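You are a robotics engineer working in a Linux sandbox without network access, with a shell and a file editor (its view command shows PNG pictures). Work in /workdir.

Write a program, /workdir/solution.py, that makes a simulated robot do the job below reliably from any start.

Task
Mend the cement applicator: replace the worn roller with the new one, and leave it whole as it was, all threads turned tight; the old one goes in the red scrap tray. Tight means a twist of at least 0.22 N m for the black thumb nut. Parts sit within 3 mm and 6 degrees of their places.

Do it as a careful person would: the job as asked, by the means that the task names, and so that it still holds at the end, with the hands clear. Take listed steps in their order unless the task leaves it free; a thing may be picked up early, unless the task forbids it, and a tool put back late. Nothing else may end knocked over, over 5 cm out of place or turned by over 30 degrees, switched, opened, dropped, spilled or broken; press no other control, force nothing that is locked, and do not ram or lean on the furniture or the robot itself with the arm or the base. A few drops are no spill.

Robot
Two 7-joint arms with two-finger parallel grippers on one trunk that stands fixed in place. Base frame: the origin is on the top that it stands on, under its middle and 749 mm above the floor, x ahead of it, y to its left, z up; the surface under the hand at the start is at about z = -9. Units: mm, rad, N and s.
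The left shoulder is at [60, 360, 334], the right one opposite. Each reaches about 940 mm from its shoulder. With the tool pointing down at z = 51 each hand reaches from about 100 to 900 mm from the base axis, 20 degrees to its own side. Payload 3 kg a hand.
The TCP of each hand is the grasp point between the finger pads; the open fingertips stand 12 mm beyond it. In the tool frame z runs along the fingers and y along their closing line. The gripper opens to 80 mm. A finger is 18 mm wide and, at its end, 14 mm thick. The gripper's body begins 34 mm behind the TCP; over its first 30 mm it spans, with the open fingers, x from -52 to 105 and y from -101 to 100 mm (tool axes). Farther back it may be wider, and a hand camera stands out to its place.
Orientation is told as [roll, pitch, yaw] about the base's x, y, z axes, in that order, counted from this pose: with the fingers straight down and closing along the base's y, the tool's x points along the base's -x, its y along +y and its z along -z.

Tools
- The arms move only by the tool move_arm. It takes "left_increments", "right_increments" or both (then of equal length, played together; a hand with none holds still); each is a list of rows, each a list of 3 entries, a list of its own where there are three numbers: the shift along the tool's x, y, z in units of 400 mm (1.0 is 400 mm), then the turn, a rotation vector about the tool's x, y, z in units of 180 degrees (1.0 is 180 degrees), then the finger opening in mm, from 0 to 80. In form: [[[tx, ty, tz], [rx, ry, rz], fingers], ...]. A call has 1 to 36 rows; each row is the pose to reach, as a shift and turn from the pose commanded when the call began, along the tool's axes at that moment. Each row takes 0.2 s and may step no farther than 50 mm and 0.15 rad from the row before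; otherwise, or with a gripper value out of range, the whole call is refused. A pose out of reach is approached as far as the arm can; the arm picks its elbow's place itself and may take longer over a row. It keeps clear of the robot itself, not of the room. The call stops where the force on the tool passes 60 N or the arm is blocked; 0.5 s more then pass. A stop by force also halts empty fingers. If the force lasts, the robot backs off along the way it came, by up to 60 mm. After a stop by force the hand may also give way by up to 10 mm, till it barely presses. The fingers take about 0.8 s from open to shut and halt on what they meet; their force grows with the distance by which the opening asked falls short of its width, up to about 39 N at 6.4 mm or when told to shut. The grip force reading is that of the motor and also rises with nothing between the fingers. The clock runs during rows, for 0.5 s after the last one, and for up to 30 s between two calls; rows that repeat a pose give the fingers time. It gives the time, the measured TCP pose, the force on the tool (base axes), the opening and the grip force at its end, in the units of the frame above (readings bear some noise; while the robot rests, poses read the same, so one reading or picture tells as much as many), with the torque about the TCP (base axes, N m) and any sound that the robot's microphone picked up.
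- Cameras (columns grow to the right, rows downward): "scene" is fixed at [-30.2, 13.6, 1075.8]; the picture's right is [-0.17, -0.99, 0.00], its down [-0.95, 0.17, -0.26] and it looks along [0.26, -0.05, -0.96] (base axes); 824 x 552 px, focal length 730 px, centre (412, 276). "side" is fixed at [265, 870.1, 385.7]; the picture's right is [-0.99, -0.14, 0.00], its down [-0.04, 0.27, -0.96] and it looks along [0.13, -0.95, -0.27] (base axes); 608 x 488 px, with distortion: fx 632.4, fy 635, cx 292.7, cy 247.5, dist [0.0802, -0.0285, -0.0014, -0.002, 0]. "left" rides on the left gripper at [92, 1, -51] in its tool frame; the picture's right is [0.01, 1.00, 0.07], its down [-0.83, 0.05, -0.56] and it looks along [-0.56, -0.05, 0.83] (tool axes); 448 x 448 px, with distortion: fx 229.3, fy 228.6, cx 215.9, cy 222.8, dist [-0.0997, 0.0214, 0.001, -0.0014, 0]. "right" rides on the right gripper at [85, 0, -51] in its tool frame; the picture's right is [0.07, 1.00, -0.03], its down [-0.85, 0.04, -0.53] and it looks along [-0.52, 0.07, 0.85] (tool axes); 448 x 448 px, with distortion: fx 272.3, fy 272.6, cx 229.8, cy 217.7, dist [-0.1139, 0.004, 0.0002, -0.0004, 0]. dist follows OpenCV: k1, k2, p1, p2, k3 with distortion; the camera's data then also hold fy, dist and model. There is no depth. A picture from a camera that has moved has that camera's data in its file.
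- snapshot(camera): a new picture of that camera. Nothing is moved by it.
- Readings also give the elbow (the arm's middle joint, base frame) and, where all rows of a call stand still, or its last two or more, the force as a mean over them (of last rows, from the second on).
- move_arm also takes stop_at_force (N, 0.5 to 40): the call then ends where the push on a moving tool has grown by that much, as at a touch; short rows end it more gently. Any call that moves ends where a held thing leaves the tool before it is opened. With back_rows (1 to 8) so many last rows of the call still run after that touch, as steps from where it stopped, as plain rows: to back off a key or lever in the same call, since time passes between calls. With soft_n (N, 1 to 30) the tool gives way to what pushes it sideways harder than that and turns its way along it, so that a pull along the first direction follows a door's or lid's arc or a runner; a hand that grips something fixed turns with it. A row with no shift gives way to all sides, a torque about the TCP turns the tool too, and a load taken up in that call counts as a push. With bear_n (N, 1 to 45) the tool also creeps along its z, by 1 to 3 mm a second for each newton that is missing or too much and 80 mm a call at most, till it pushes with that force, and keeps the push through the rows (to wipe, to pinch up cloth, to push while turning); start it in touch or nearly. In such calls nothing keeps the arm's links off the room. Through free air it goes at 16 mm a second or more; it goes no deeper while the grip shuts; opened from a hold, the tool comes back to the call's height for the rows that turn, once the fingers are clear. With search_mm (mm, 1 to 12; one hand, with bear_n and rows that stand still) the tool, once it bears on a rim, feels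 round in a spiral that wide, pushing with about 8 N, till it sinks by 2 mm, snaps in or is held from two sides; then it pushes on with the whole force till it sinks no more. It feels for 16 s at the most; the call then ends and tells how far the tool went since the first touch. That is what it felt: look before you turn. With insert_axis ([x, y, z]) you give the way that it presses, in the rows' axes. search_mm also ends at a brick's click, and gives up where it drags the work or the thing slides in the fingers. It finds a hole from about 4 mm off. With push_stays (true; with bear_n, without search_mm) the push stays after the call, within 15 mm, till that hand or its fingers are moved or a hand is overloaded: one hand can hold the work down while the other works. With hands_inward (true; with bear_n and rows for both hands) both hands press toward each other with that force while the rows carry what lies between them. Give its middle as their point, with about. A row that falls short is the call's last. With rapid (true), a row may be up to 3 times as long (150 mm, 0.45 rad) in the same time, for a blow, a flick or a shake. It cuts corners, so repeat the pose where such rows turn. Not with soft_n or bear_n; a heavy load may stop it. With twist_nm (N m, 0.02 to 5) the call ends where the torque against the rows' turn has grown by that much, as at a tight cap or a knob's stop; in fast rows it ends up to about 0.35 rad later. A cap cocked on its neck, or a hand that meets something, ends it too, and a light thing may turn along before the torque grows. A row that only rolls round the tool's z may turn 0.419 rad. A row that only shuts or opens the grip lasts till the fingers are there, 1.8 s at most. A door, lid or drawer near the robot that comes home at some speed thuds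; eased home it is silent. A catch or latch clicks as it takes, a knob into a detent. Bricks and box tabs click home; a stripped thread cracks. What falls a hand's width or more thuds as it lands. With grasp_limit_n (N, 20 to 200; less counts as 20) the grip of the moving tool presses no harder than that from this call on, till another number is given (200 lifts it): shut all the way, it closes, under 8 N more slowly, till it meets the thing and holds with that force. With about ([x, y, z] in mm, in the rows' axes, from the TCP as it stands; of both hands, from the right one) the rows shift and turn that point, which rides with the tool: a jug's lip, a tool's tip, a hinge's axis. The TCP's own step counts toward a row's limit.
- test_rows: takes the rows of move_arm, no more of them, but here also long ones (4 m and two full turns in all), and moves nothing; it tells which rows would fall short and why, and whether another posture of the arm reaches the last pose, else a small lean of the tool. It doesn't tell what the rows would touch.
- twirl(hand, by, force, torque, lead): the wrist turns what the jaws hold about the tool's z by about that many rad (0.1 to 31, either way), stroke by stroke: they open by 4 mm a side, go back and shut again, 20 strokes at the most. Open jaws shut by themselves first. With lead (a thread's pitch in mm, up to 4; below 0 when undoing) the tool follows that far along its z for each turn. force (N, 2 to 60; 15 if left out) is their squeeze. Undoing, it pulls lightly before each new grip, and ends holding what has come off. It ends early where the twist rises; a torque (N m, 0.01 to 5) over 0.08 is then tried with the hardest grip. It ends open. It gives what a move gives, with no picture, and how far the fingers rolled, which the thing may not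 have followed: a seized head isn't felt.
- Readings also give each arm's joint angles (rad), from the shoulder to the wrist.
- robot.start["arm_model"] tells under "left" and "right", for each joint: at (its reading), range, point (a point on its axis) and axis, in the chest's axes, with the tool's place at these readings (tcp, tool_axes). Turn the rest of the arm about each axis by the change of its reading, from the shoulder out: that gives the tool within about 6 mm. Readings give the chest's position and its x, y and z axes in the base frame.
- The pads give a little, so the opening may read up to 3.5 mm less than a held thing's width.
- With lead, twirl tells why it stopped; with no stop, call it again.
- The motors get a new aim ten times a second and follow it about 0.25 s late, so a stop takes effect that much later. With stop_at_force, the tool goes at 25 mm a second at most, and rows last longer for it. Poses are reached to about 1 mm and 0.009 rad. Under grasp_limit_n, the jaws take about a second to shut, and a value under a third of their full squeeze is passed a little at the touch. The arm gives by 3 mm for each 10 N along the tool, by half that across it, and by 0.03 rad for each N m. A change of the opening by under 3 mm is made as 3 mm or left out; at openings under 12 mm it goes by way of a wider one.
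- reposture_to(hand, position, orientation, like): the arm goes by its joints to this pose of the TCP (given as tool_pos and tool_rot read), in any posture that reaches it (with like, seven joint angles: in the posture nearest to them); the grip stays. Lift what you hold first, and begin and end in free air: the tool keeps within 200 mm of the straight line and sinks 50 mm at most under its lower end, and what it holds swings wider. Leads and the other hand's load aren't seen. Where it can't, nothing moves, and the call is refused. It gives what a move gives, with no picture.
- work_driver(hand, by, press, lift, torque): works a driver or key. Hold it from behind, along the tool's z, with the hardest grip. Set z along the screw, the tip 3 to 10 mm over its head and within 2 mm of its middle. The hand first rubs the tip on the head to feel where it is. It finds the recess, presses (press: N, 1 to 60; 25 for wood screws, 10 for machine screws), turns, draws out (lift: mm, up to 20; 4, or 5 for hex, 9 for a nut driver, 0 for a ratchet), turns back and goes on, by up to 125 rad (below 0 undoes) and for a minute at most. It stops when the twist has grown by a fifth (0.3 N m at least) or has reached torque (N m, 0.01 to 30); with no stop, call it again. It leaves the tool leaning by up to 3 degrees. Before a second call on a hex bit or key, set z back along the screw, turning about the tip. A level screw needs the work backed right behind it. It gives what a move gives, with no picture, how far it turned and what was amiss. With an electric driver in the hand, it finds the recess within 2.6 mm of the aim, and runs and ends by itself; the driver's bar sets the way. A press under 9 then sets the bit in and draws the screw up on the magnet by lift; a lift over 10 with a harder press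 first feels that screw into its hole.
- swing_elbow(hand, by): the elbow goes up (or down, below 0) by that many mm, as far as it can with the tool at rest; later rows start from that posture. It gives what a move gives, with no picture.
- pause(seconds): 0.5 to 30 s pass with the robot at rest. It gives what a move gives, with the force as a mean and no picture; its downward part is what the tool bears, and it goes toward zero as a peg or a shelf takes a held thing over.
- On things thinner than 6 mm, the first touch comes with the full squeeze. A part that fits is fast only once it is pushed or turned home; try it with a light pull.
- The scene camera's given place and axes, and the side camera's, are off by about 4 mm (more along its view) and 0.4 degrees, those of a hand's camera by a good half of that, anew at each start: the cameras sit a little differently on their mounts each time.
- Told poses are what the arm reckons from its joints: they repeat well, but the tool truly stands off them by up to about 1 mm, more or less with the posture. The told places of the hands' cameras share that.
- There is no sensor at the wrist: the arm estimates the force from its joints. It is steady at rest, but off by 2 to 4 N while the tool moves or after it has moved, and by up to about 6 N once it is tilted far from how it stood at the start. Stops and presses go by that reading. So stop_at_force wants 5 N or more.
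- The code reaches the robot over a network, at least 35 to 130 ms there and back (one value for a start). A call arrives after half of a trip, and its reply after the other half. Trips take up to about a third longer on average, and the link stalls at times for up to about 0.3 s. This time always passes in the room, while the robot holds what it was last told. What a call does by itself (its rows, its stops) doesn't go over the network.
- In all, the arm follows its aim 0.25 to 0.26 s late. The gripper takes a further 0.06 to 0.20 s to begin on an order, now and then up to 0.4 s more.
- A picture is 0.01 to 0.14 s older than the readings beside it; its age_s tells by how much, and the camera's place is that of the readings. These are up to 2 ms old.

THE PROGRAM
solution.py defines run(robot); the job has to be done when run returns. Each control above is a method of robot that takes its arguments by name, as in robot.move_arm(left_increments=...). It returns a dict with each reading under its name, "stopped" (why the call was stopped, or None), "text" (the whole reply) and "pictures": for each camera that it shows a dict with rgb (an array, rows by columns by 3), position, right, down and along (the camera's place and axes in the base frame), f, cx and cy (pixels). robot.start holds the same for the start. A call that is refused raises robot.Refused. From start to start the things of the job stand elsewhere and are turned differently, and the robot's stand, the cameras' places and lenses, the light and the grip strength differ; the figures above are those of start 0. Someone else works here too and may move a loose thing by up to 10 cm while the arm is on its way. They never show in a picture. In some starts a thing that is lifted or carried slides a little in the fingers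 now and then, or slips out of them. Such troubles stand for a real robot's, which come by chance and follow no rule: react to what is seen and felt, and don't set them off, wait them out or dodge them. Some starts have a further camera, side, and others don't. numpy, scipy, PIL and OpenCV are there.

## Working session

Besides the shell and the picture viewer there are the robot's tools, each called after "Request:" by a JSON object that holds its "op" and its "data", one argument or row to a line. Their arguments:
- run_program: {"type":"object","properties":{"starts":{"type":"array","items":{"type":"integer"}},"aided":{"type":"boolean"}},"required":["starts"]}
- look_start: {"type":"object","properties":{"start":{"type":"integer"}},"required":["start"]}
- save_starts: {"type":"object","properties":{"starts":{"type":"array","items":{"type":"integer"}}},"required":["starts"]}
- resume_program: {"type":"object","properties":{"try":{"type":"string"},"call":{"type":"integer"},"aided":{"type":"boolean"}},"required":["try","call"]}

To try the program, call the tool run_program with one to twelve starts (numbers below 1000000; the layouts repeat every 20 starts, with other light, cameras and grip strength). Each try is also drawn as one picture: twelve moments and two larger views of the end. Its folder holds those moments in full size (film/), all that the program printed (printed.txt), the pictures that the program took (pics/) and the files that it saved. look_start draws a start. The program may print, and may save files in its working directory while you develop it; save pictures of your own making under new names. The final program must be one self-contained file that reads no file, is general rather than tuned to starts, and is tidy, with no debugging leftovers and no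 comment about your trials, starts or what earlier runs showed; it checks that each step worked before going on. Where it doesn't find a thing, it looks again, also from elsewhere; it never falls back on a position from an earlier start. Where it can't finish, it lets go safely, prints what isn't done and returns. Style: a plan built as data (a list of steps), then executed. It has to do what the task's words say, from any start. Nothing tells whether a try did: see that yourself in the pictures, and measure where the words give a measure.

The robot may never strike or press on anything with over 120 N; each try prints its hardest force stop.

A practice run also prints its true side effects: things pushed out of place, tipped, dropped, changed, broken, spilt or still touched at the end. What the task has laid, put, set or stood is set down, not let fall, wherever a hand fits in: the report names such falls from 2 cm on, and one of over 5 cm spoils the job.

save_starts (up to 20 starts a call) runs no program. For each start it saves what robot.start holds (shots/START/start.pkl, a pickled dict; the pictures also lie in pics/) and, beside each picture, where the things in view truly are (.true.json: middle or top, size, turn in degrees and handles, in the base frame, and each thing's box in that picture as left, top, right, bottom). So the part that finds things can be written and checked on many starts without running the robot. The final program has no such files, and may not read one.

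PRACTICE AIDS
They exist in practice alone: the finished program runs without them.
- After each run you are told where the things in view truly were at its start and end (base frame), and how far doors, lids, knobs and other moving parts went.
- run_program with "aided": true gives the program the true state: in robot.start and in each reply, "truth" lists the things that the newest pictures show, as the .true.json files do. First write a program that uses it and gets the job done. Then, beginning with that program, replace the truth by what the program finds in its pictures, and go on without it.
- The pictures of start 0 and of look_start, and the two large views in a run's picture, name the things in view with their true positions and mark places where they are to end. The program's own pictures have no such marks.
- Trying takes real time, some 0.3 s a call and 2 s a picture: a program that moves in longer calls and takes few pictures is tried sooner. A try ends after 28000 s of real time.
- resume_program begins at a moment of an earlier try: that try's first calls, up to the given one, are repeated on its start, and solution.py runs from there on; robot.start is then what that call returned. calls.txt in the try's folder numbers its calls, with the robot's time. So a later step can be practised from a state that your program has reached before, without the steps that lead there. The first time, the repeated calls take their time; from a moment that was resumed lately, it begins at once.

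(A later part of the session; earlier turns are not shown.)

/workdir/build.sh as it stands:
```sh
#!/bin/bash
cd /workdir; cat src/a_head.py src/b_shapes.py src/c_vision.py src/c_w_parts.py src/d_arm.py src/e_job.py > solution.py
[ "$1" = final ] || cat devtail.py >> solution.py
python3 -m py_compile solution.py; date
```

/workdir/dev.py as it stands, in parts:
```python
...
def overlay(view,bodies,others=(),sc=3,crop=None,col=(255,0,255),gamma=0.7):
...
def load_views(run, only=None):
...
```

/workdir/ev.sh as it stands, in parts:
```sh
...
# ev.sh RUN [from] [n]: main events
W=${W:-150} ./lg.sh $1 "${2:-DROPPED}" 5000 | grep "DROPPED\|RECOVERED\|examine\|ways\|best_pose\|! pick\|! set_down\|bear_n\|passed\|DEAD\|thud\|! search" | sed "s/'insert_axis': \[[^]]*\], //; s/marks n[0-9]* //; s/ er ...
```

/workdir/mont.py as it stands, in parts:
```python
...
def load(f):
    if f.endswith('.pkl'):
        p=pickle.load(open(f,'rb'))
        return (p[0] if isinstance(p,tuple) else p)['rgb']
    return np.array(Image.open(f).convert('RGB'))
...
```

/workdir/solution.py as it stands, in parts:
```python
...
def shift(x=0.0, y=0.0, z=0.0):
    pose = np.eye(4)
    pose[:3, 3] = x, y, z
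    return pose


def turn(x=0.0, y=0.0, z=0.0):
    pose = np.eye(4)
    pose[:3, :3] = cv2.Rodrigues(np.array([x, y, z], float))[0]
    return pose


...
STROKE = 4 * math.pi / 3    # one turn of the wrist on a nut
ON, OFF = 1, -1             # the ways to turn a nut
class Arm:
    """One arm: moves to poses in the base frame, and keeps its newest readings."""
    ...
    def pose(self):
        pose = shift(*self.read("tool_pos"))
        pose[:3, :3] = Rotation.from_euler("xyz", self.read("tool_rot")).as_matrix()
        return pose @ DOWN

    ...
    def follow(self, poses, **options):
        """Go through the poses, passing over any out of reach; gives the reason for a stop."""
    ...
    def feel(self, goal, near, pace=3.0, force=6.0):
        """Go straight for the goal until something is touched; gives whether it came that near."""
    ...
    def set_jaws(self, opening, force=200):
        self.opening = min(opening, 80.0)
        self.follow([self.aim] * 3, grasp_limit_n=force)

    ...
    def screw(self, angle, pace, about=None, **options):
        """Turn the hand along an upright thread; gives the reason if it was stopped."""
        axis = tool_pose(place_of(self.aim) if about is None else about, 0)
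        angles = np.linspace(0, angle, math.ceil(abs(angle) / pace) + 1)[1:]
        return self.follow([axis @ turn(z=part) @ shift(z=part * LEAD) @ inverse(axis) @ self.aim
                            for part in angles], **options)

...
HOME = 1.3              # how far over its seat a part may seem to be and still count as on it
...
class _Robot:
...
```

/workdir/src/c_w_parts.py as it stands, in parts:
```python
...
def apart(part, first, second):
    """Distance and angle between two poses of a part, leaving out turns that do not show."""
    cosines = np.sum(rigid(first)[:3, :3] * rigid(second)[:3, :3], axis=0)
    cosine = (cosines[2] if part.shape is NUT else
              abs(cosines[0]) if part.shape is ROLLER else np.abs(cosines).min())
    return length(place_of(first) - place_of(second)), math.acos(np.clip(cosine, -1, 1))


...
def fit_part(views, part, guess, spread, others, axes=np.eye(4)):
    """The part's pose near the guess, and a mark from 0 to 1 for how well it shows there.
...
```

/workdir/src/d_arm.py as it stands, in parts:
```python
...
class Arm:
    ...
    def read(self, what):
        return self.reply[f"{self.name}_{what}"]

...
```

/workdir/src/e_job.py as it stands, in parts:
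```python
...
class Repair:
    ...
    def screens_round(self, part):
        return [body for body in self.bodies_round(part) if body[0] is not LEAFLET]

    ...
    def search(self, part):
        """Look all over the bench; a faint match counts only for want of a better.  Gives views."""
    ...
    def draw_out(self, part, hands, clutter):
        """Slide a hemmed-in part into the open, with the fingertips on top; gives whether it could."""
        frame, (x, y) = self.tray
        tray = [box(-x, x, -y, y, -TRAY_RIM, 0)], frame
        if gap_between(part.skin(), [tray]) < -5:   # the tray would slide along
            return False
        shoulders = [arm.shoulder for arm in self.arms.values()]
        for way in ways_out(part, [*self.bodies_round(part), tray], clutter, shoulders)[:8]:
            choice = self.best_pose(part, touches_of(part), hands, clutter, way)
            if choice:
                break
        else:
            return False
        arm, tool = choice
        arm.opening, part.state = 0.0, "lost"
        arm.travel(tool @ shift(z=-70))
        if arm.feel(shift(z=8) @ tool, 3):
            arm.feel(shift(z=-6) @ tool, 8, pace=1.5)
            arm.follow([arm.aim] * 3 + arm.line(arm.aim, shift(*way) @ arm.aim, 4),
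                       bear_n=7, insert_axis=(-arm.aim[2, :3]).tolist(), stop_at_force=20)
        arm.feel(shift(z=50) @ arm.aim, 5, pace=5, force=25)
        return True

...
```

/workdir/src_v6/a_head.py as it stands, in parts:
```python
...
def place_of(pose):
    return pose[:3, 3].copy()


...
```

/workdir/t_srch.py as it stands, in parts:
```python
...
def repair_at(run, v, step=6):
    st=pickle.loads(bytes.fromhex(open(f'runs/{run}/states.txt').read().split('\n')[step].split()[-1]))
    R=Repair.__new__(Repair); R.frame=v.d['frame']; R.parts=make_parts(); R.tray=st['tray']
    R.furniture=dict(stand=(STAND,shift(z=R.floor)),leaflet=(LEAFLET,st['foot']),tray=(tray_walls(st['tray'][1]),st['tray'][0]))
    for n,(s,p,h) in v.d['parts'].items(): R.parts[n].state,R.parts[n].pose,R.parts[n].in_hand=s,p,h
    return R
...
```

Request:
{"op": "run_program", "data": {
  "starts": [41,57,32,38,42,51],
  "aided": true
}}

```text
start 41: the program crashed; ended at 684 s after 338 calls; force stops 0; side effects: applicator nut is still touched; picture: runs/021_start41/film.png
truly, at the start (base frame, mm): new roller middle [220.0, 269.0, 14.0], turned -116.0 degrees; bearing cap middle [295.0, 127.0, 65.0], turned -88.0 degrees; bearing cap middle [301.0, -26.0, 65.0], turned -88.0 degrees; black thumb nut middle [319.0, 128.0, 84.0], turned 143.0 degrees; black thumb nut middle [325.0, -25.0, 82.0], turned -88.0 degrees; worn roller middle [298.0, 50.0, 50.0], turned -88.0 degrees; applicator scrap top [305.0, -232.0, -5.0], turned -84.0 degrees; applicator leaflet middle [615.0, 121.0, 119.0], turned -73.0 degrees; roller rest middle [385.0, 342.0, 9.0], turned -94.0 degrees; red scrap tray middle [305.0, -232.0, 12.0], turned -84.0 degrees
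truly, at the end (base frame, mm): new roller middle [220.0, 269.0, 14.0], turned -116.0 degrees; bearing cap middle [295.0, 127.0, 65.0], turned -88.0 degrees; bearing cap middle [301.0, -26.0, 65.0], turned -88.0 degrees; black thumb nut middle [319.0, 128.0, 84.0], turned 143.0 degrees; black thumb nut middle [325.0, -25.0, 88.0], turned 121.0 degrees; worn roller middle [298.0, 50.0, 50.0], turned -88.0 degrees; applicator scrap top [305.0, -232.0, -5.0], turned -84.0 degrees; red scrap tray middle [305.0, -232.0, 12.0], turned -84.0 degrees; waist insert middle [108.0, -177.0, -2.0], turned -111.0 degrees; applicator leaflet middle [615.0, 121.0, 119.0], turned -73.0 degrees; roller rest middle [385.0, 342.0, 9.0], turned -94.0 degrees
The applicator is mended, and the worn roller is in the scrap tray.
Traceback (most recent call last):
  File "solution.py", line 1992, in run
    _run2(robot); raise SystemError('test only')
                  ^^^^^^^^^^^^^^^^^^^^^^^^^^^^^^
SystemError: test only

start 57: the program crashed; ended at 693 s after 350 calls; force stops 0; side effects: applicator nut is still touched; picture: runs/021_start57/film.png
truly, at the start (base frame, mm): new roller middle [422.0, 210.0, 23.0], turned -22.0 degrees; bearing cap middle [304.0, 77.0, 71.0], turned -97.0 degrees; bearing cap middle [285.0, -75.0, 71.0], turned -97.0 degrees; black thumb nut middle [328.0, 74.0, 90.0], turned 64.0 degrees; black thumb nut middle [309.0, -78.0, 89.0], turned 29.0 degrees; worn roller middle [294.0, 1.0, 57.0], turned -97.0 degrees; applicator scrap top [273.0, -251.0, 1.0], turned -101.0 degrees; applicator leaflet middle [600.0, -97.0, 132.0], turned -97.0 degrees; sealed thinner tin middle [587.0, -471.0, 61.0], turned 53.0 degrees;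 roller rest middle [354.0, 207.0, 15.0], turned -68.0 degrees
truly, at the end (base frame, mm): new roller middle [422.0, 210.0, 23.0], turned -22.0 degrees; bearing cap middle [304.0, 77.0, 71.0], turned -97.0 degrees; bearing cap middle [285.0, -75.0, 71.0], turned -97.0 degrees; black thumb nut middle [328.0, 74.0, 90.0], turned 64.0 degrees; black thumb nut middle [309.0, -78.0, 96.0], turned -124.0 degrees; worn roller middle [294.0, 1.0, 57.0], turned -97.0 degrees; applicator scrap top [273.0, -251.0, 1.0], turned -101.0 degrees; red scrap tray middle [273.0, -251.0, 17.0], turned -101.0 degrees; waist insert middle [87.0, -134.0, 5.0], turned -139.0 degrees; applicator leaflet middle [600.0, -97.0, 132.0], turned -97.0 degrees; roller rest middle [354.0, 207.0, 15.0], turned -68.0 degrees
The applicator is mended, and the worn roller is in the scrap tray.
Traceback (most recent call last):
  File "solution.py", line 1992, in run
    _run2(robot); raise SystemError('test only')
                  ^^^^^^^^^^^^^^^^^^^^^^^^^^^^^^
SystemError: test only

start 32: the program crashed; ended at 626 s after 326 calls; force stops 0; side effects: applicator nut is still touched; picture: runs/021_start32/film.png
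truly, at the start (base frame, mm): new roller middle [488.0, 311.0, 20.0], turned 160.0 degrees; bearing cap middle [299.0, 92.0, 71.0], turned -89.0 degrees; bearing cap middle [301.0, -61.0, 71.0], turned -89.0 degrees; black thumb nut middle [324.0, 93.0, 89.0], turned -2.0 degrees; black thumb nut middle [326.0, -60.0, 89.0], turned -141.0 degrees; worn roller middle [300.0, 16.0, 56.0], turned -89.0 degrees; applicator scrap top [341.0, -252.0, 1.0], turned -85.0 degrees; applicator leaflet middle [550.0, -49.0, 129.0], turned -95.0 degrees; roller rest middle [369.0, 259.0, 20.0], turned -73.0 degrees; sealed thinner tin middle [604.0, -471.0, 62.0], turned -28.0 degrees; red scrap tray middle [341.0, -252.0, 18.0], turned -85.0 degrees
truly, at the end (base frame, mm): new roller middle [488.0, 311.0, 20.0], turned 160.0 degrees; bearing cap middle [299.0, 92.0, 71.0], turned -89.0 degrees; bearing cap middle [301.0, -61.0, 71.0], turned -89.0 degrees; black thumb nut middle [324.0, 93.0, 89.0], turned -2.0 degrees; black thumb nut middle [326.0, -60.0, 93.0], turned -139.0 degrees; worn roller middle [300.0, 16.0, 56.0], turned -89.0 degrees; applicator scrap top [341.0, -252.0, 1.0], turned -85.0 degrees; red scrap tray middle [341.0, -252.0, 18.0], turned -85.0 degrees; applicator leaflet middle [550.0, -49.0, 129.0], turned -95.0 degrees; waist insert middle [138.0, -198.0, 4.0], turned -65.0 degrees; roller rest middle [369.0, 259.0, 20.0], turned -73.0 degrees
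The applicator is mended, and the worn roller is in the scrap tray.
Traceback (most recent call last):
  File "solution.py", line 1992, in run
    _run2(robot); raise SystemError('test only')
                  ^^^^^^^^^^^^^^^^^^^^^^^^^^^^^^
SystemError: test only

start 38: the program crashed; ended at 691 s after 344 calls; force stops 0; side effects: applicator nut is still touched; picture: runs/021_start38/film.png
truly, at the start (base frame, mm): new roller middle [273.0, 258.0, 25.0], turned -142.0 degrees; bearing cap middle [330.0, 92.0, 69.0], turned -90.0 degrees; bearing cap middle [331.0, -56.0, 69.0], turned -90.0 degrees; black thumb nut middle [354.0, 92.0, 86.0], turned -72.0 degrees; black thumb nut middle [354.0, -56.0, 86.0], turned -83.0 degrees; worn roller middle [331.0, 18.0, 55.0], turned -90.0 degrees; applicator scrap top [340.0, -243.0, 2.0], turned -75.0 degrees; applicator leaflet middle [593.0, 138.0, 132.0], turned -73.0 degrees; red scrap tray middle [340.0, -243.0, 19.0], turned -75.0 degrees; roller rest middle [283.0, 251.0, 14.0], turned -27.0 degrees; sealed thinner tin middle [702.0, -428.0, 65.0], turned -12.0 degrees
truly, at the end (base frame, mm): new roller middle [273.0, 258.0, 25.0], turned -142.0 degrees; bearing cap middle [330.0, 92.0, 69.0], turned -90.0 degrees; bearing cap middle [331.0, -56.0, 69.0], turned -90.0 degrees; black thumb nut middle [354.0, 92.0, 86.0], turned -72.0 degrees; black thumb nut middle [354.0, -56.0, 92.0], turned -70.0 degrees; worn roller middle [331.0, 18.0, 55.0], turned -90.0 degrees; applicator scrap top [340.0, -243.0, 2.0], turned -75.0 degrees; red scrap tray middle [340.0, -243.0, 19.0], turned -75.0 degrees; waist insert middle [147.0, -194.0, 5.0], turned -106.0 degrees; applicator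 leaflet middle [593.0, 138.0, 132.0], turned -73.0 degrees; roller rest middle [283.0, 251.0, 14.0], turned -27.0 degrees
The applicator is mended, and the worn roller is in the scrap tray.
Traceback (most recent call last):
  File "solution.py", line 1992, in run
    _run2(robot); raise SystemError('test only')
                  ^^^^^^^^^^^^^^^^^^^^^^^^^^^^^^
SystemError: test only

start 42: the program crashed; ended at 688 s after 334 calls; force stops 0; side effects: applicator nut is still touched; picture: runs/021_start42/film.png
truly, at the start (base frame, mm): new roller middle [379.0, 190.0, 16.0], turned -151.0 degrees; bearing cap middle [278.0, 79.0, 64.0], turned -88.0 degrees; bearing cap middle [283.0, -67.0, 64.0], turned -88.0 degrees; black thumb nut middle [302.0, 79.0, 80.0], turned -88.0 degrees; black thumb nut middle [306.0, -66.0, 80.0], turned -88.0 degrees; worn roller middle [281.0, 6.0, 50.0], turned -88.0 degrees; applicator scrap top [308.0, -281.0, -2.0], turned -87.0 degrees; applicator leaflet middle [644.0, -113.0, 125.0], turned -83.0 degrees; red scrap tray middle [308.0, -281.0, 14.0], turned -87.0 degrees; sealed thinner tin middle [643.0, -523.0, 55.0], turned -22.0 degrees; roller rest middle [322.0, 277.0, 11.0], turned -88.0 degrees
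truly, at the end (base frame, mm): new roller middle [379.0, 190.0, 16.0], turned -151.0 degrees; bearing cap middle [278.0, 79.0, 64.0], turned -88.0 degrees; bearing cap middle [283.0, -67.0, 64.0], turned -88.0 degrees; black thumb nut middle [302.0, 79.0, 86.0], turned -102.0 degrees; black thumb nut middle [306.0, -66.0, 80.0], turned -88.0 degrees; worn roller middle [281.0, 6.0, 50.0], turned -88.0 degrees; applicator scrap top [308.0, -281.0, -2.0], turned -87.0 degrees; roller rest middle [322.0, 277.0, 11.0], turned -88.0 degrees; red scrap tray middle [308.0, -281.0, 14.0], turned -87.0 degrees; applicator leaflet middle [644.0, -113.0, 125.0], turned -83.0 degrees; waist insert middle [34.0, -201.0, 1.0], turned -124.0 degrees; sealed thinner tin middle [643.0, -523.0, 55.0], turned -22.0 degrees
The applicator is mended, and the worn roller is in the scrap tray.
Traceback (most recent call last):
  File "solution.py", line 1992, in run
    _run2(robot); raise SystemError('test only')
                  ^^^^^^^^^^^^^^^^^^^^^^^^^^^^^^
SystemError: test only

start 51: the program crashed; ended at 727 s after 357 calls; force stops 0; side effects: applicator nut is still touched; picture: runs/021_start51/film.png
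truly, at the start (base frame, mm): new roller middle [333.0, 334.0, 25.0], turned -130.0 degrees; bearing cap middle [305.0, 134.0, 68.0], turned -95.0 degrees; bearing cap middle [291.0, -12.0, 68.0], turned -95.0 degrees; black thumb nut middle [328.0, 131.0, 84.0], turned -95.0 degrees; black thumb nut middle [315.0, -14.0, 86.0], turned 37.0 degrees; worn roller middle [298.0, 61.0, 55.0], turned -95.0 degrees; applicator scrap top [309.0, -214.0, 3.0], turned -100.0 degrees; applicator leaflet middle [629.0, -28.0, 138.0], turned -88.0 degrees; roller rest middle [328.0, 319.0, 15.0], turned -59.0 degrees; sealed thinner tin middle [660.0, -462.0, 60.0], turned 35.0 degrees; red scrap tray middle [309.0, -214.0, 20.0], turned -100.0 degrees
truly, at the end (base frame, mm): new roller middle [333.0, 334.0, 25.0], turned -130.0 degrees; bearing cap middle [305.0, 134.0, 68.0], turned -95.0 degrees; bearing cap middle [291.0, -12.0, 68.0], turned -95.0 degrees; black thumb nut middle [328.0, 131.0, 91.0], turned 87.0 degrees; black thumb nut middle [315.0, -14.0, 86.0], turned 37.0 degrees; worn roller middle [298.0, 61.0, 55.0], turned -95.0 degrees; applicator scrap top [309.0, -214.0, 3.0], turned -100.0 degrees; roller rest middle [328.0, 319.0, 15.0], turned -59.0 degrees; applicator leaflet middle [629.0, -28.0, 138.0], turned -88.0 degrees; red scrap tray middle [309.0, -214.0, 20.0], turned -100.0 degrees; waist insert middle [63.0, -145.0, 5.0], turned -165.0 degrees
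The applicator is mended, and the worn roller is in the scrap tray.
Traceback (most recent call last):
  File "solution.py", line 1992, in run
    _run2(robot); raise SystemError('test only')
                  ^^^^^^^^^^^^^^^^^^^^^^^^^^^^^^
SystemError: test only
```

```bash
cd /workdir && ./build.sh && python3 - <<'E'
import re,glob
for d in sorted(glob.glob('runs/021_start*')):
    L=open(d+'/log.txt').read().split('\n'); out=[]; J=None
    for i,l in enumerate(L):
        if ' TRIAL ' in l:
            j=next(k for k in range(i,len(L)) if 'TRIALEND' in L[k] or '!' in L[k]); b='\n'.join(L[i:j+1])
            P=re.search(r'< lower (\S+)',b); F=max([max(abs(float(x)) for x in m.split(',')) for m in re.findall(r'\] \[([-\d., ]+)\] \S+ j',b)] or [0])
            J=re.findall(r' j (\[.*\])',b) or J
            out.append(f"{l.split('TRIAL')[1].split()[0]}:{P and P[1]}{'S' if 'search_mm' in b else ''}{'M' if 'MISSED' in b else ''}/{F:.0f}")
    g=re.findall(r'grip (\S+)',open(d+'/log.txt').read())[:2]
    print(d[-2:],g,J[0],' '.join(out))
res=[]
for d in sorted(glob.glob('runs/019_start*')+glob.glob('runs/020_start*')):
    L=open(d+'/log.txt').read().split('\n')
    for i,l in enumerate(L):
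        if '< start_nut' in l:
            j=max(k for k in range(i) if '< bring_over' in L[k]); b='\n'.join(L[j:i]); q=re.search(r' j \[(.*)\]',b)[1].split()
            res.append((abs(float(q[1])),f"{d[-2:]}{l.split()[-1][0]}({q[0]},{q[1]},{q[2]}){'!!!' if 'passed' in b else ''}{'S' if 'search' in b else ''}"))
print(' '.join(r for _,r in sorted(res)))
E
grep -h "joint" start0/*.txt 2>/dev/null | head -3; python3 - <<'E'
import pickle,glob
s=pickle.load(open(sorted(glob.glob('/workdir/shots/*/start.pkl'))[0],'rb')); m=s['arm_model']['left']; print(type(m)); print(str(m)[:1100])
E
```

```text
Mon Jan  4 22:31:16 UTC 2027
32 ['63.0', '21.3'] [ 0.13  0.67 -2.74] 200:2.91S/2 20:-2.46/2 200:2.71S/2 20:-2.08/0 200:2.39S/2 20:2.87S/4 200:2.53S/3 20:-2.28/14 200:-2.46/2 20:-2.53/3
38 ['33.9', '21.0'] [-0.19  0.91 -2.59] 200:-0.15/2 20:0.18/1 200:0.64/2 20:-0.01/2 200:0.30/4 20:0.09/2 200:0.22/2 20:3.09S/2 200:-0.08/4 20:3.41S/2
41 ['43.6', '23.3'] [-0.07  0.88 -2.53] 200:-1.64/1 20:-1.79/1 200:-1.71/2 20:-1.50/1 200:-1.58/1 20:-1.49/2 200:-1.44/1 20:-1.03/1 200:-1.20/2 20:-1.82/1
42 ['35.8', '22.3'] [0.41 0.44 1.35] 200:-1.29/2 20:-1.20/2 200:3.18S/2 20:3.79S/2 200:-0.88/2 20:-0.95/2 200:3.64S/1 20:2.70S/3 200:-1.51/2 20:3.18S/2
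51 ['67.9', '23.5'] [0.25 0.46 1.3 ] 200:3.18S/1 20:2.93S/2 200:2.35S/4 20:2.82S/2 200:2.90S/2 20:-0.41/1 200:-0.44/3 20:2.59S/2 200:-0.17/2 20:-0.45/1
57 ['65.9', '23.0'] [ 0.37  0.48 -2.88] 200:3.12S/4 20:-0.58/2 200:-0.17/3 20:0.03/3 200:2.70S/2 20:2.61S/4 200:-0.25/4 20:-0.04/2 200:-0.43/2 20:2.77S/3
27l(0.69,-0.04,1.33) 45l(0.78,-0.07,1.34) 38r(0.72,0.08,-2.87) 53l(0.88,-0.08,1.3) 51l(0.79,-0.09,1.33) 40l(0.85,-0.11,1.3) 55l(0.89,-0.12,1.31) 44l(0.51,0.14,1.34) 42l(1.01,-0.15,1.31)S 26r(0.83,-0.19,-2.92) 55r(0.65,0.19,-2.85) 30r(0.71,0.2,-2.88) 39r(0.46,0.2,-2.9) 32r(1.09,-0.23,-2.92) 34r(0.96,-0.23,-2.88) 36l(0.41,0.24,1.26) 35r(0.59,0.25,-2.85) 45r(0.52,0.27,-2.79) 27r(0.53,0.34,-2.76) 29r(0.61,0.36,-2.84) 29l(0.46,0.38,1.29) 48r(1.13,-0.39,-2.89) 44r(1.36,-0.45,-3.06)S 33r(1.38,-0.52,-3.03) 35l(0.23,0.52,1.36) 42r(0.32,0.53,-2.77) 34l(0.24,0.54,1.51) 43r(0.23,0.56,-2.74) 26l(0.1,0.69,1.67) 36r(0.2,0.69,-2.64) 38l(-0.14,0.83,1.48)S 48l(-0.1,0.89,1.67) 33l(-0.27,0.95,1.65) 53r(-0.29,0.98,-2.42) 41l(-0.23,0.99,1.24)!!!S 57r(1.93,-1.06,-2.96)!!! 21r(-0.38,1.15,-2.29) 40r(-0.54,1.18,-2.2) 51r(-0.4,1.2,-2.25)S 40r(-0.59,1.23,-2.17)S 41r(-0.53,1.28,-2.1) 21l(-0.74,1.59,1.02) 30l(-0.67,1.7,0.76) 32l(-0.73,1.71,0.62)S 57l(-0.96,1.9,0.9)!!! 43l(-1.09,1.93,0.88) 39l(-0.99,2.01,0.78)
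<class 'dict'>
{'at': [0.0925, -0.12601, 0.02409, 2.12791, 0.00297, 1.13953, 0.11467], 'range': [[-2.86234, 2.86234], [-1.72788, 1.72788], [-2.86234, 2.86234], [0.10472, 3.03687], [-2.86234, 2.86234], [-0.57596, 3.12414], [-3.64774, 2.07694]], 'point': [[60.0, 360.0, 0.0], [60.0, 360.0, 0.0], [20.4, 363.7, 313.5], [101.7, 354.1, 323.9], [482.5, 309.9, 238.4], [482.5, 309.9, 238.4], [570.0, 299.8, 131.5]], 'axis': [[0.0, 0.0, -1.0], [0.0923, 0.9957, 0.0], [0.1252, -0.0116, -0.9921], [0.1161, 0.9932, 0.003], [-0.9026, 0.1042, 0.4178], [0.1149, 0.9934, 0.0004], [-0.0003, -0.0004, 1.0]], 'slides': [False, False, False, False, False, False, False], 'tcp': [570.0, 299.9, 31.5], 'tool_axes': [[-1.0, 0.0004, -0.0003], [0.0004, 1.0, 0.0004], [0.0003, 0.0004, -1.0]]}
```

```bash
cd /workdir && cat > restail.py <<'E'


def run(robot):
    robot = _Robot(robot); arm = Arm(robot, 'left'); arm.opening = 0.0
    def say(what): print(what, (arm.reply['stopped'] or '')[:90], arm.read('tool_pos'), arm.read('wrist_force'), arm.read('ft_torque'), arm.read('finger_force'))
    tool = shift(z=-10) @ arm.aim
    if LIMIT: arm.set_jaws(0, force=LIMIT)
    if arm.feel(shift(z=2.5) @ tool, 1, pace=1.5): arm.feel(shift(z=-5) @ tool, 5 + HOME, pace=0.6)
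    say('lower')
    if arm.pose[2, 3] - tool[2, 3] > 2: arm.follow([arm.aim] * 3, bear_n=6, search_mm=3); say('search')
    arm.follow([shift(z=-1) @ arm.aim] * 2); say('push')
    arm.screw(ON * STROKE, 0.12, twist_nm=0.2); say('screw')
    raise SystemExit(1)
E
./build.sh && cat restail.py >> solution.py && echo "LIMIT = 0" >> solution.py; sed -n '620,625p' runs/020_start57/calls.txt
```

```text
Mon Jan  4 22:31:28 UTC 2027
620 1300.9 s move_arm
621 1301.9 s move_arm
622 1302.0 s snapshot
623 1303.8 s move_arm
624 1305.5 s move_arm
625 1306.5 s move_arm
```

Request:
{"op": "resume_program", "data": {
  "try": "020_start57",
  "call": 622
}}

```text
start 57: the program crashed; ended at 1316 s after 4 calls; force stops 1, the hardest at 71 N; side effects: applicator nut is still touched; picture: runs/022_start57/film.png
truly, at the start (base frame, mm): new roller middle [422.0, 210.0, 23.0], turned -22.0 degrees; bearing cap middle [304.0, 77.0, 71.0], turned -97.0 degrees; bearing cap middle [285.0, -75.0, 71.0], turned -97.0 degrees; black thumb nut middle [328.0, 74.0, 90.0], turned 64.0 degrees; black thumb nut middle [309.0, -78.0, 89.0], turned 29.0 degrees; worn roller middle [294.0, 1.0, 57.0], turned -97.0 degrees; applicator scrap top [273.0, -251.0, 1.0], turned -101.0 degrees; applicator leaflet middle [600.0, -97.0, 132.0], turned -97.0 degrees; sealed thinner tin middle [587.0, -471.0, 61.0], turned 53.0 degrees; roller rest middle [354.0, 207.0, 15.0], turned -68.0 degrees
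truly, at the end (base frame, mm): new roller middle [294.0, 0.0, 57.0], turned -97.0 degrees; bearing cap middle [304.0, 77.0, 71.0], turned -97.0 degrees; bearing cap middle [285.0, -75.0, 71.0], turned -97.0 degrees; black thumb nut middle [328.0, 74.0, 96.0], turned -54.0 degrees; black thumb nut middle [309.0, -78.0, 88.0], turned 92.0 degrees; worn roller middle [281.0, -253.0, 24.0], turned -101.0 degrees; applicator scrap top [273.0, -251.0, 1.0], turned -101.0 degrees; roller rest middle [354.0, 207.0, 15.0], turned -68.0 degrees; applicator leaflet middle [600.0, -97.0, 132.0], turned -97.0 degrees; waist insert middle [87.0, -134.0, 5.0], turned -139.0 degrees; red scrap tray middle [273.0, -251.0, 17.0], turned -101.0 degrees; sealed thinner tin middle [587.0, -471.0, 61.0], turned 53.0 degrees
lower stopped in row 7 (left hand): the force on the tool changed by as much as was asked; the c [328.0, 74.3, 102.7] [-0.1, 0.0, 4.0] [-0.01, 0.16, 0.05] 66.6
push  [327.9, 74.3, 102.7] [1.3, 2.0, 3.7] [-0.56, 0.4, 0.11] 66.2
screw  [327.9, 74.6, 101.6] [3.5, 1.3, 3.4] [-0.07, 0.33, 0.09] 65.9
```

```bash
cd /workdir && cat > restail.py <<'E'


def run(robot):
    robot = _Robot(robot); arm = Arm(robot, 'right'); arm.opening = 0.0
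    def flutter(what):
        F = []; stops = []
        for k in range(24):
            s = arm.follow([arm.aim @ turn(z=0.012)]); F.append(arm.read('wrist_force') + arm.read('ft_torque'))
            if s: stops.append(s[30:85])
        F = np.array(F); print(what, arm.read('finger_force'), 'sd', F.std(0), 'max', np.abs(F).max(0), stops)
    flutter('full'); arm.set_jaws(0, force=20); flutter('light'); arm.set_jaws(0); flutter('full again')
    raise SystemExit(1)
E
./build.sh && cat restail.py >> solution.py
```

```text
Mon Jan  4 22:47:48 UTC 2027
```

Request:
{"op": "resume_program", "data": {
  "try": "020_start57",
  "call": 500
}}

```text
start 57: the program crashed; ended at 1098 s after 74 calls; force stops 1, the hardest at 71 N; side effects: applicator nut is still touched; picture: runs/023_start57/film.png
truly, at the start (base frame, mm): new roller middle [422.0, 210.0, 23.0], turned -22.0 degrees; bearing cap middle [304.0, 77.0, 71.0], turned -97.0 degrees; bearing cap middle [285.0, -75.0, 71.0], turned -97.0 degrees; black thumb nut middle [328.0, 74.0, 90.0], turned 64.0 degrees; black thumb nut middle [309.0, -78.0, 89.0], turned 29.0 degrees; worn roller middle [294.0, 1.0, 57.0], turned -97.0 degrees; applicator scrap top [273.0, -251.0, 1.0], turned -101.0 degrees; applicator leaflet middle [600.0, -97.0, 132.0], turned -97.0 degrees; sealed thinner tin middle [587.0, -471.0, 61.0], turned 53.0 degrees; roller rest middle [354.0, 207.0, 15.0], turned -68.0 degrees
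truly, at the end (base frame, mm): new roller middle [294.0, 0.0, 57.0], turned -97.0 degrees; bearing cap middle [304.0, 77.0, 71.0], turned -97.0 degrees; bearing cap middle [285.0, -75.0, 71.0], turned -97.0 degrees; black thumb nut middle [160.0, 30.0, 7.0], turned 98.0 degrees; black thumb nut middle [309.0, -78.0, 96.0], turned -129.0 degrees; worn roller middle [281.0, -253.0, 24.0], turned -101.0 degrees; applicator scrap top [273.0, -251.0, 1.0], turned -101.0 degrees; red scrap tray middle [273.0, -251.0, 17.0], turned -101.0 degrees; waist insert middle [87.0, -134.0, 5.0], turned -139.0 degrees; applicator leaflet middle [600.0, -97.0, 132.0], turned -97.0 degrees; roller rest middle [354.0, 207.0, 15.0], turned -68.0 degrees
full 66.1 sd [ 5.55  5.65 14.75  0.57  0.32  0.12] max [10.5   8.8  26.5   1.03  0.7   0.29] []
light 22.0 sd [3.02 2.06 4.55 0.21 0.13 0.03] max [8.   6.5  9.4  0.6  0.33 0.28] []
full again 63.5 sd [0.43 0.37 0.65 0.06 0.04 0.05] max [ 2.8   7.4  10.    0.35  0.28  0.21] []
```

```bash
cd /workdir && ./build.sh; F='s/  */ /g; s/; the commanded pose is now the measured one//; s/marks n[0-9]* //; s/ err .*//; s/stop_at_force/saf/; s/^ *[0-9.]* //; s/ ([a-z]* hand)//; s/move_arm //; s/ j \[.*//'; for a in "57 something.lies 4" "55 something.lies 4" "55 met.something 5" "43 does.not.sit 9"; do set -- $a; echo "== $1"; grep -v ' > ' runs/020_start$1/log.txt | grep -m1 -B$3 "$2" | sed "$F" | cut -c1-170; done;  grep -v ' > ' runs/020_start43/log.txt | grep -m1 -A6 "does not sit" | sed "$F" | cut -c1-170 | grep examine
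```

```text
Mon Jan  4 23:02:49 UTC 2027
== 57
c219 v61 # {'saf': 6.0} right hand out of reach, approached as far as the arm can: row 1 (row 1: the arm would meet the robot's body; short by 13.0 mm and 0.0 rad) [158.2
c220 v61 # {'saf': 6.0} right hand out of reach, approached as far as the arm can: row 1 (row 1: the arm would meet the robot's body; short by 18.0 mm and 0.0 rad) [158.2
c221 v61 # {'saf': 6.0} right hand out of reach, approached as far as the arm can: row 1 (row 1: the arm would meet the robot's body; short by 22.0 mm and 0.0 rad) [158.2
c221 v61 < lower 24.53 F[0.4, -1.3, 2.9] [158.2 -48.7 38.1] y-150.3 zx-2.9 zy-0.3
c222 v61 ! set_down Trouble('something lies where the right nut was to go')
== 55
c634 v192 < measure_in_hand True [-2.58 -0.09 -8.19] y94.7 zx1.8 zy-20.3 w28.7 max0.86 last0.86 TRUE [464.0, -311.0, 43.0] y-113.0 t108
c635 v192 # {'saf': 6.0} stopped in row 18: touch [460.9, -303.3, 24.1] [2.0, 0.9, 2.0] 28.7
c636 v192 # {'saf': 6.0} stopped in row 3: touch [461.0, -303.2, 23.6] [0.6, 0.0, 2.5] 28.7
c636 v192 < lower 10.57 F[0.6, 0.0, 2.5] [ 461. -303.2 23.6] y-60.2 zx51.0 zy0.2
c637 v192 ! set_down Trouble('something lies where the right nut was to go')
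== 55
c593 v178 # reposture_to {'hand': 'right'} [456.9, -219.5, 420.3] [-0.4, -0.9, 1.3] 79.8
c599 v181 < choose_spots . [[462.5, -310.0], [457.5, -365.0], [460.0, -337.5], [452.5, -402.5]]
c601 v182 < confirm . [ 466.14 -215.72 1.31] y173.6 zx-0.6 zy0.8 t179 max0.94 last0.94 TRUE [465.0, -216.0, 1.0] y-126.0 t180
c605 v182 # {'saf': 6.0} stopped in row 12: touch [461.6, -220.7, 21.0] [-1.1, -0.1, 1.7] 44.8
c606 v182 # {'saf': 6.0} stopped in row 4: touch [461.5, -219.8, 20.5] [0.5, 0.5, 2.9] 44.8
c606 v182 ! pick Trouble('the hand met something on its way to the right nut')
== 43
c347 v105 < pick left 
c347 v105 < fetch left 
c348 v105 < best_pose (left,[325.95 29.38 58.32] y83.5 zx-0.6 zy0.0) tests 10
c350 v106 < measure_in_hand True [ 0.48 0.37 -5.04] y-0.1 zx-0.6 zy-0.0 w44.3 max0.79 last0.79 
c353 v107 < measure_in_hand True [ 0.4 0.27 -4.67] y-0.1 zx-0.8 zy-0.0 w44.3 max0.77 last0.77 
c353 v107 < bring_over [326.03 28.64 53.67] y-96.5 zx-0.0 zy0.0 
c354 v107 # {'saf': 6.0} stopped in row 28: touch [326.4, 29.2, 62.0] [0.5, 2.0, -4.1] 44.3
c356 v107 # {'saf': 6.0} stopped in row 8: touch [325.9, 29.9, 59.1] [-0.7, 0.4, -4.3] 44.3
c356 v107 < lower 0.76 F[-0.7, 0.4, -4.3] [325.9 29.9 59.1] y83.7 zx-1.0 zy-0.2
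c359 v108 ! check_seat Trouble('the new roller does not sit in its place')
```

```bash
cd /workdir && python3 - <<'E'
import sys; sys.argv=['x']
from t_srch import *
v=load_views('020_start43',[108])[108]; R=repair_at('020_start43',v); p=R.parts['new roller']; seat=R.frame@p.seat
pose,mark=fit_part([v],p,seat,(3,3,3,.05,.05,.05),R.screens_round(p)); print(mark,apart(p,pose,seat),place_of(pose-seat))
cv2.imwrite('v/m.png',overlay(v,[(p.shape,pose)],R.screens_round(p),sc=2,crop=(place_of(seat),170))[170:510,:,::-1])
E
grep -h "< check_seat" runs/019_*/log.txt runs/020_*/log.txt | grep -o "last[0-9.]*" | sort | uniq -c | head -8 | tr '\n' ' '
```

```text
0.8774509803921569 (3.312138212430701, 0.004694418116999049) [0.35 2.99 1.37]
      1 last0.78       1 last0.79       1 last0.81       6 last0.83       1 last0.85       4 last0.86       6 last0.87       8 last0.88 
```

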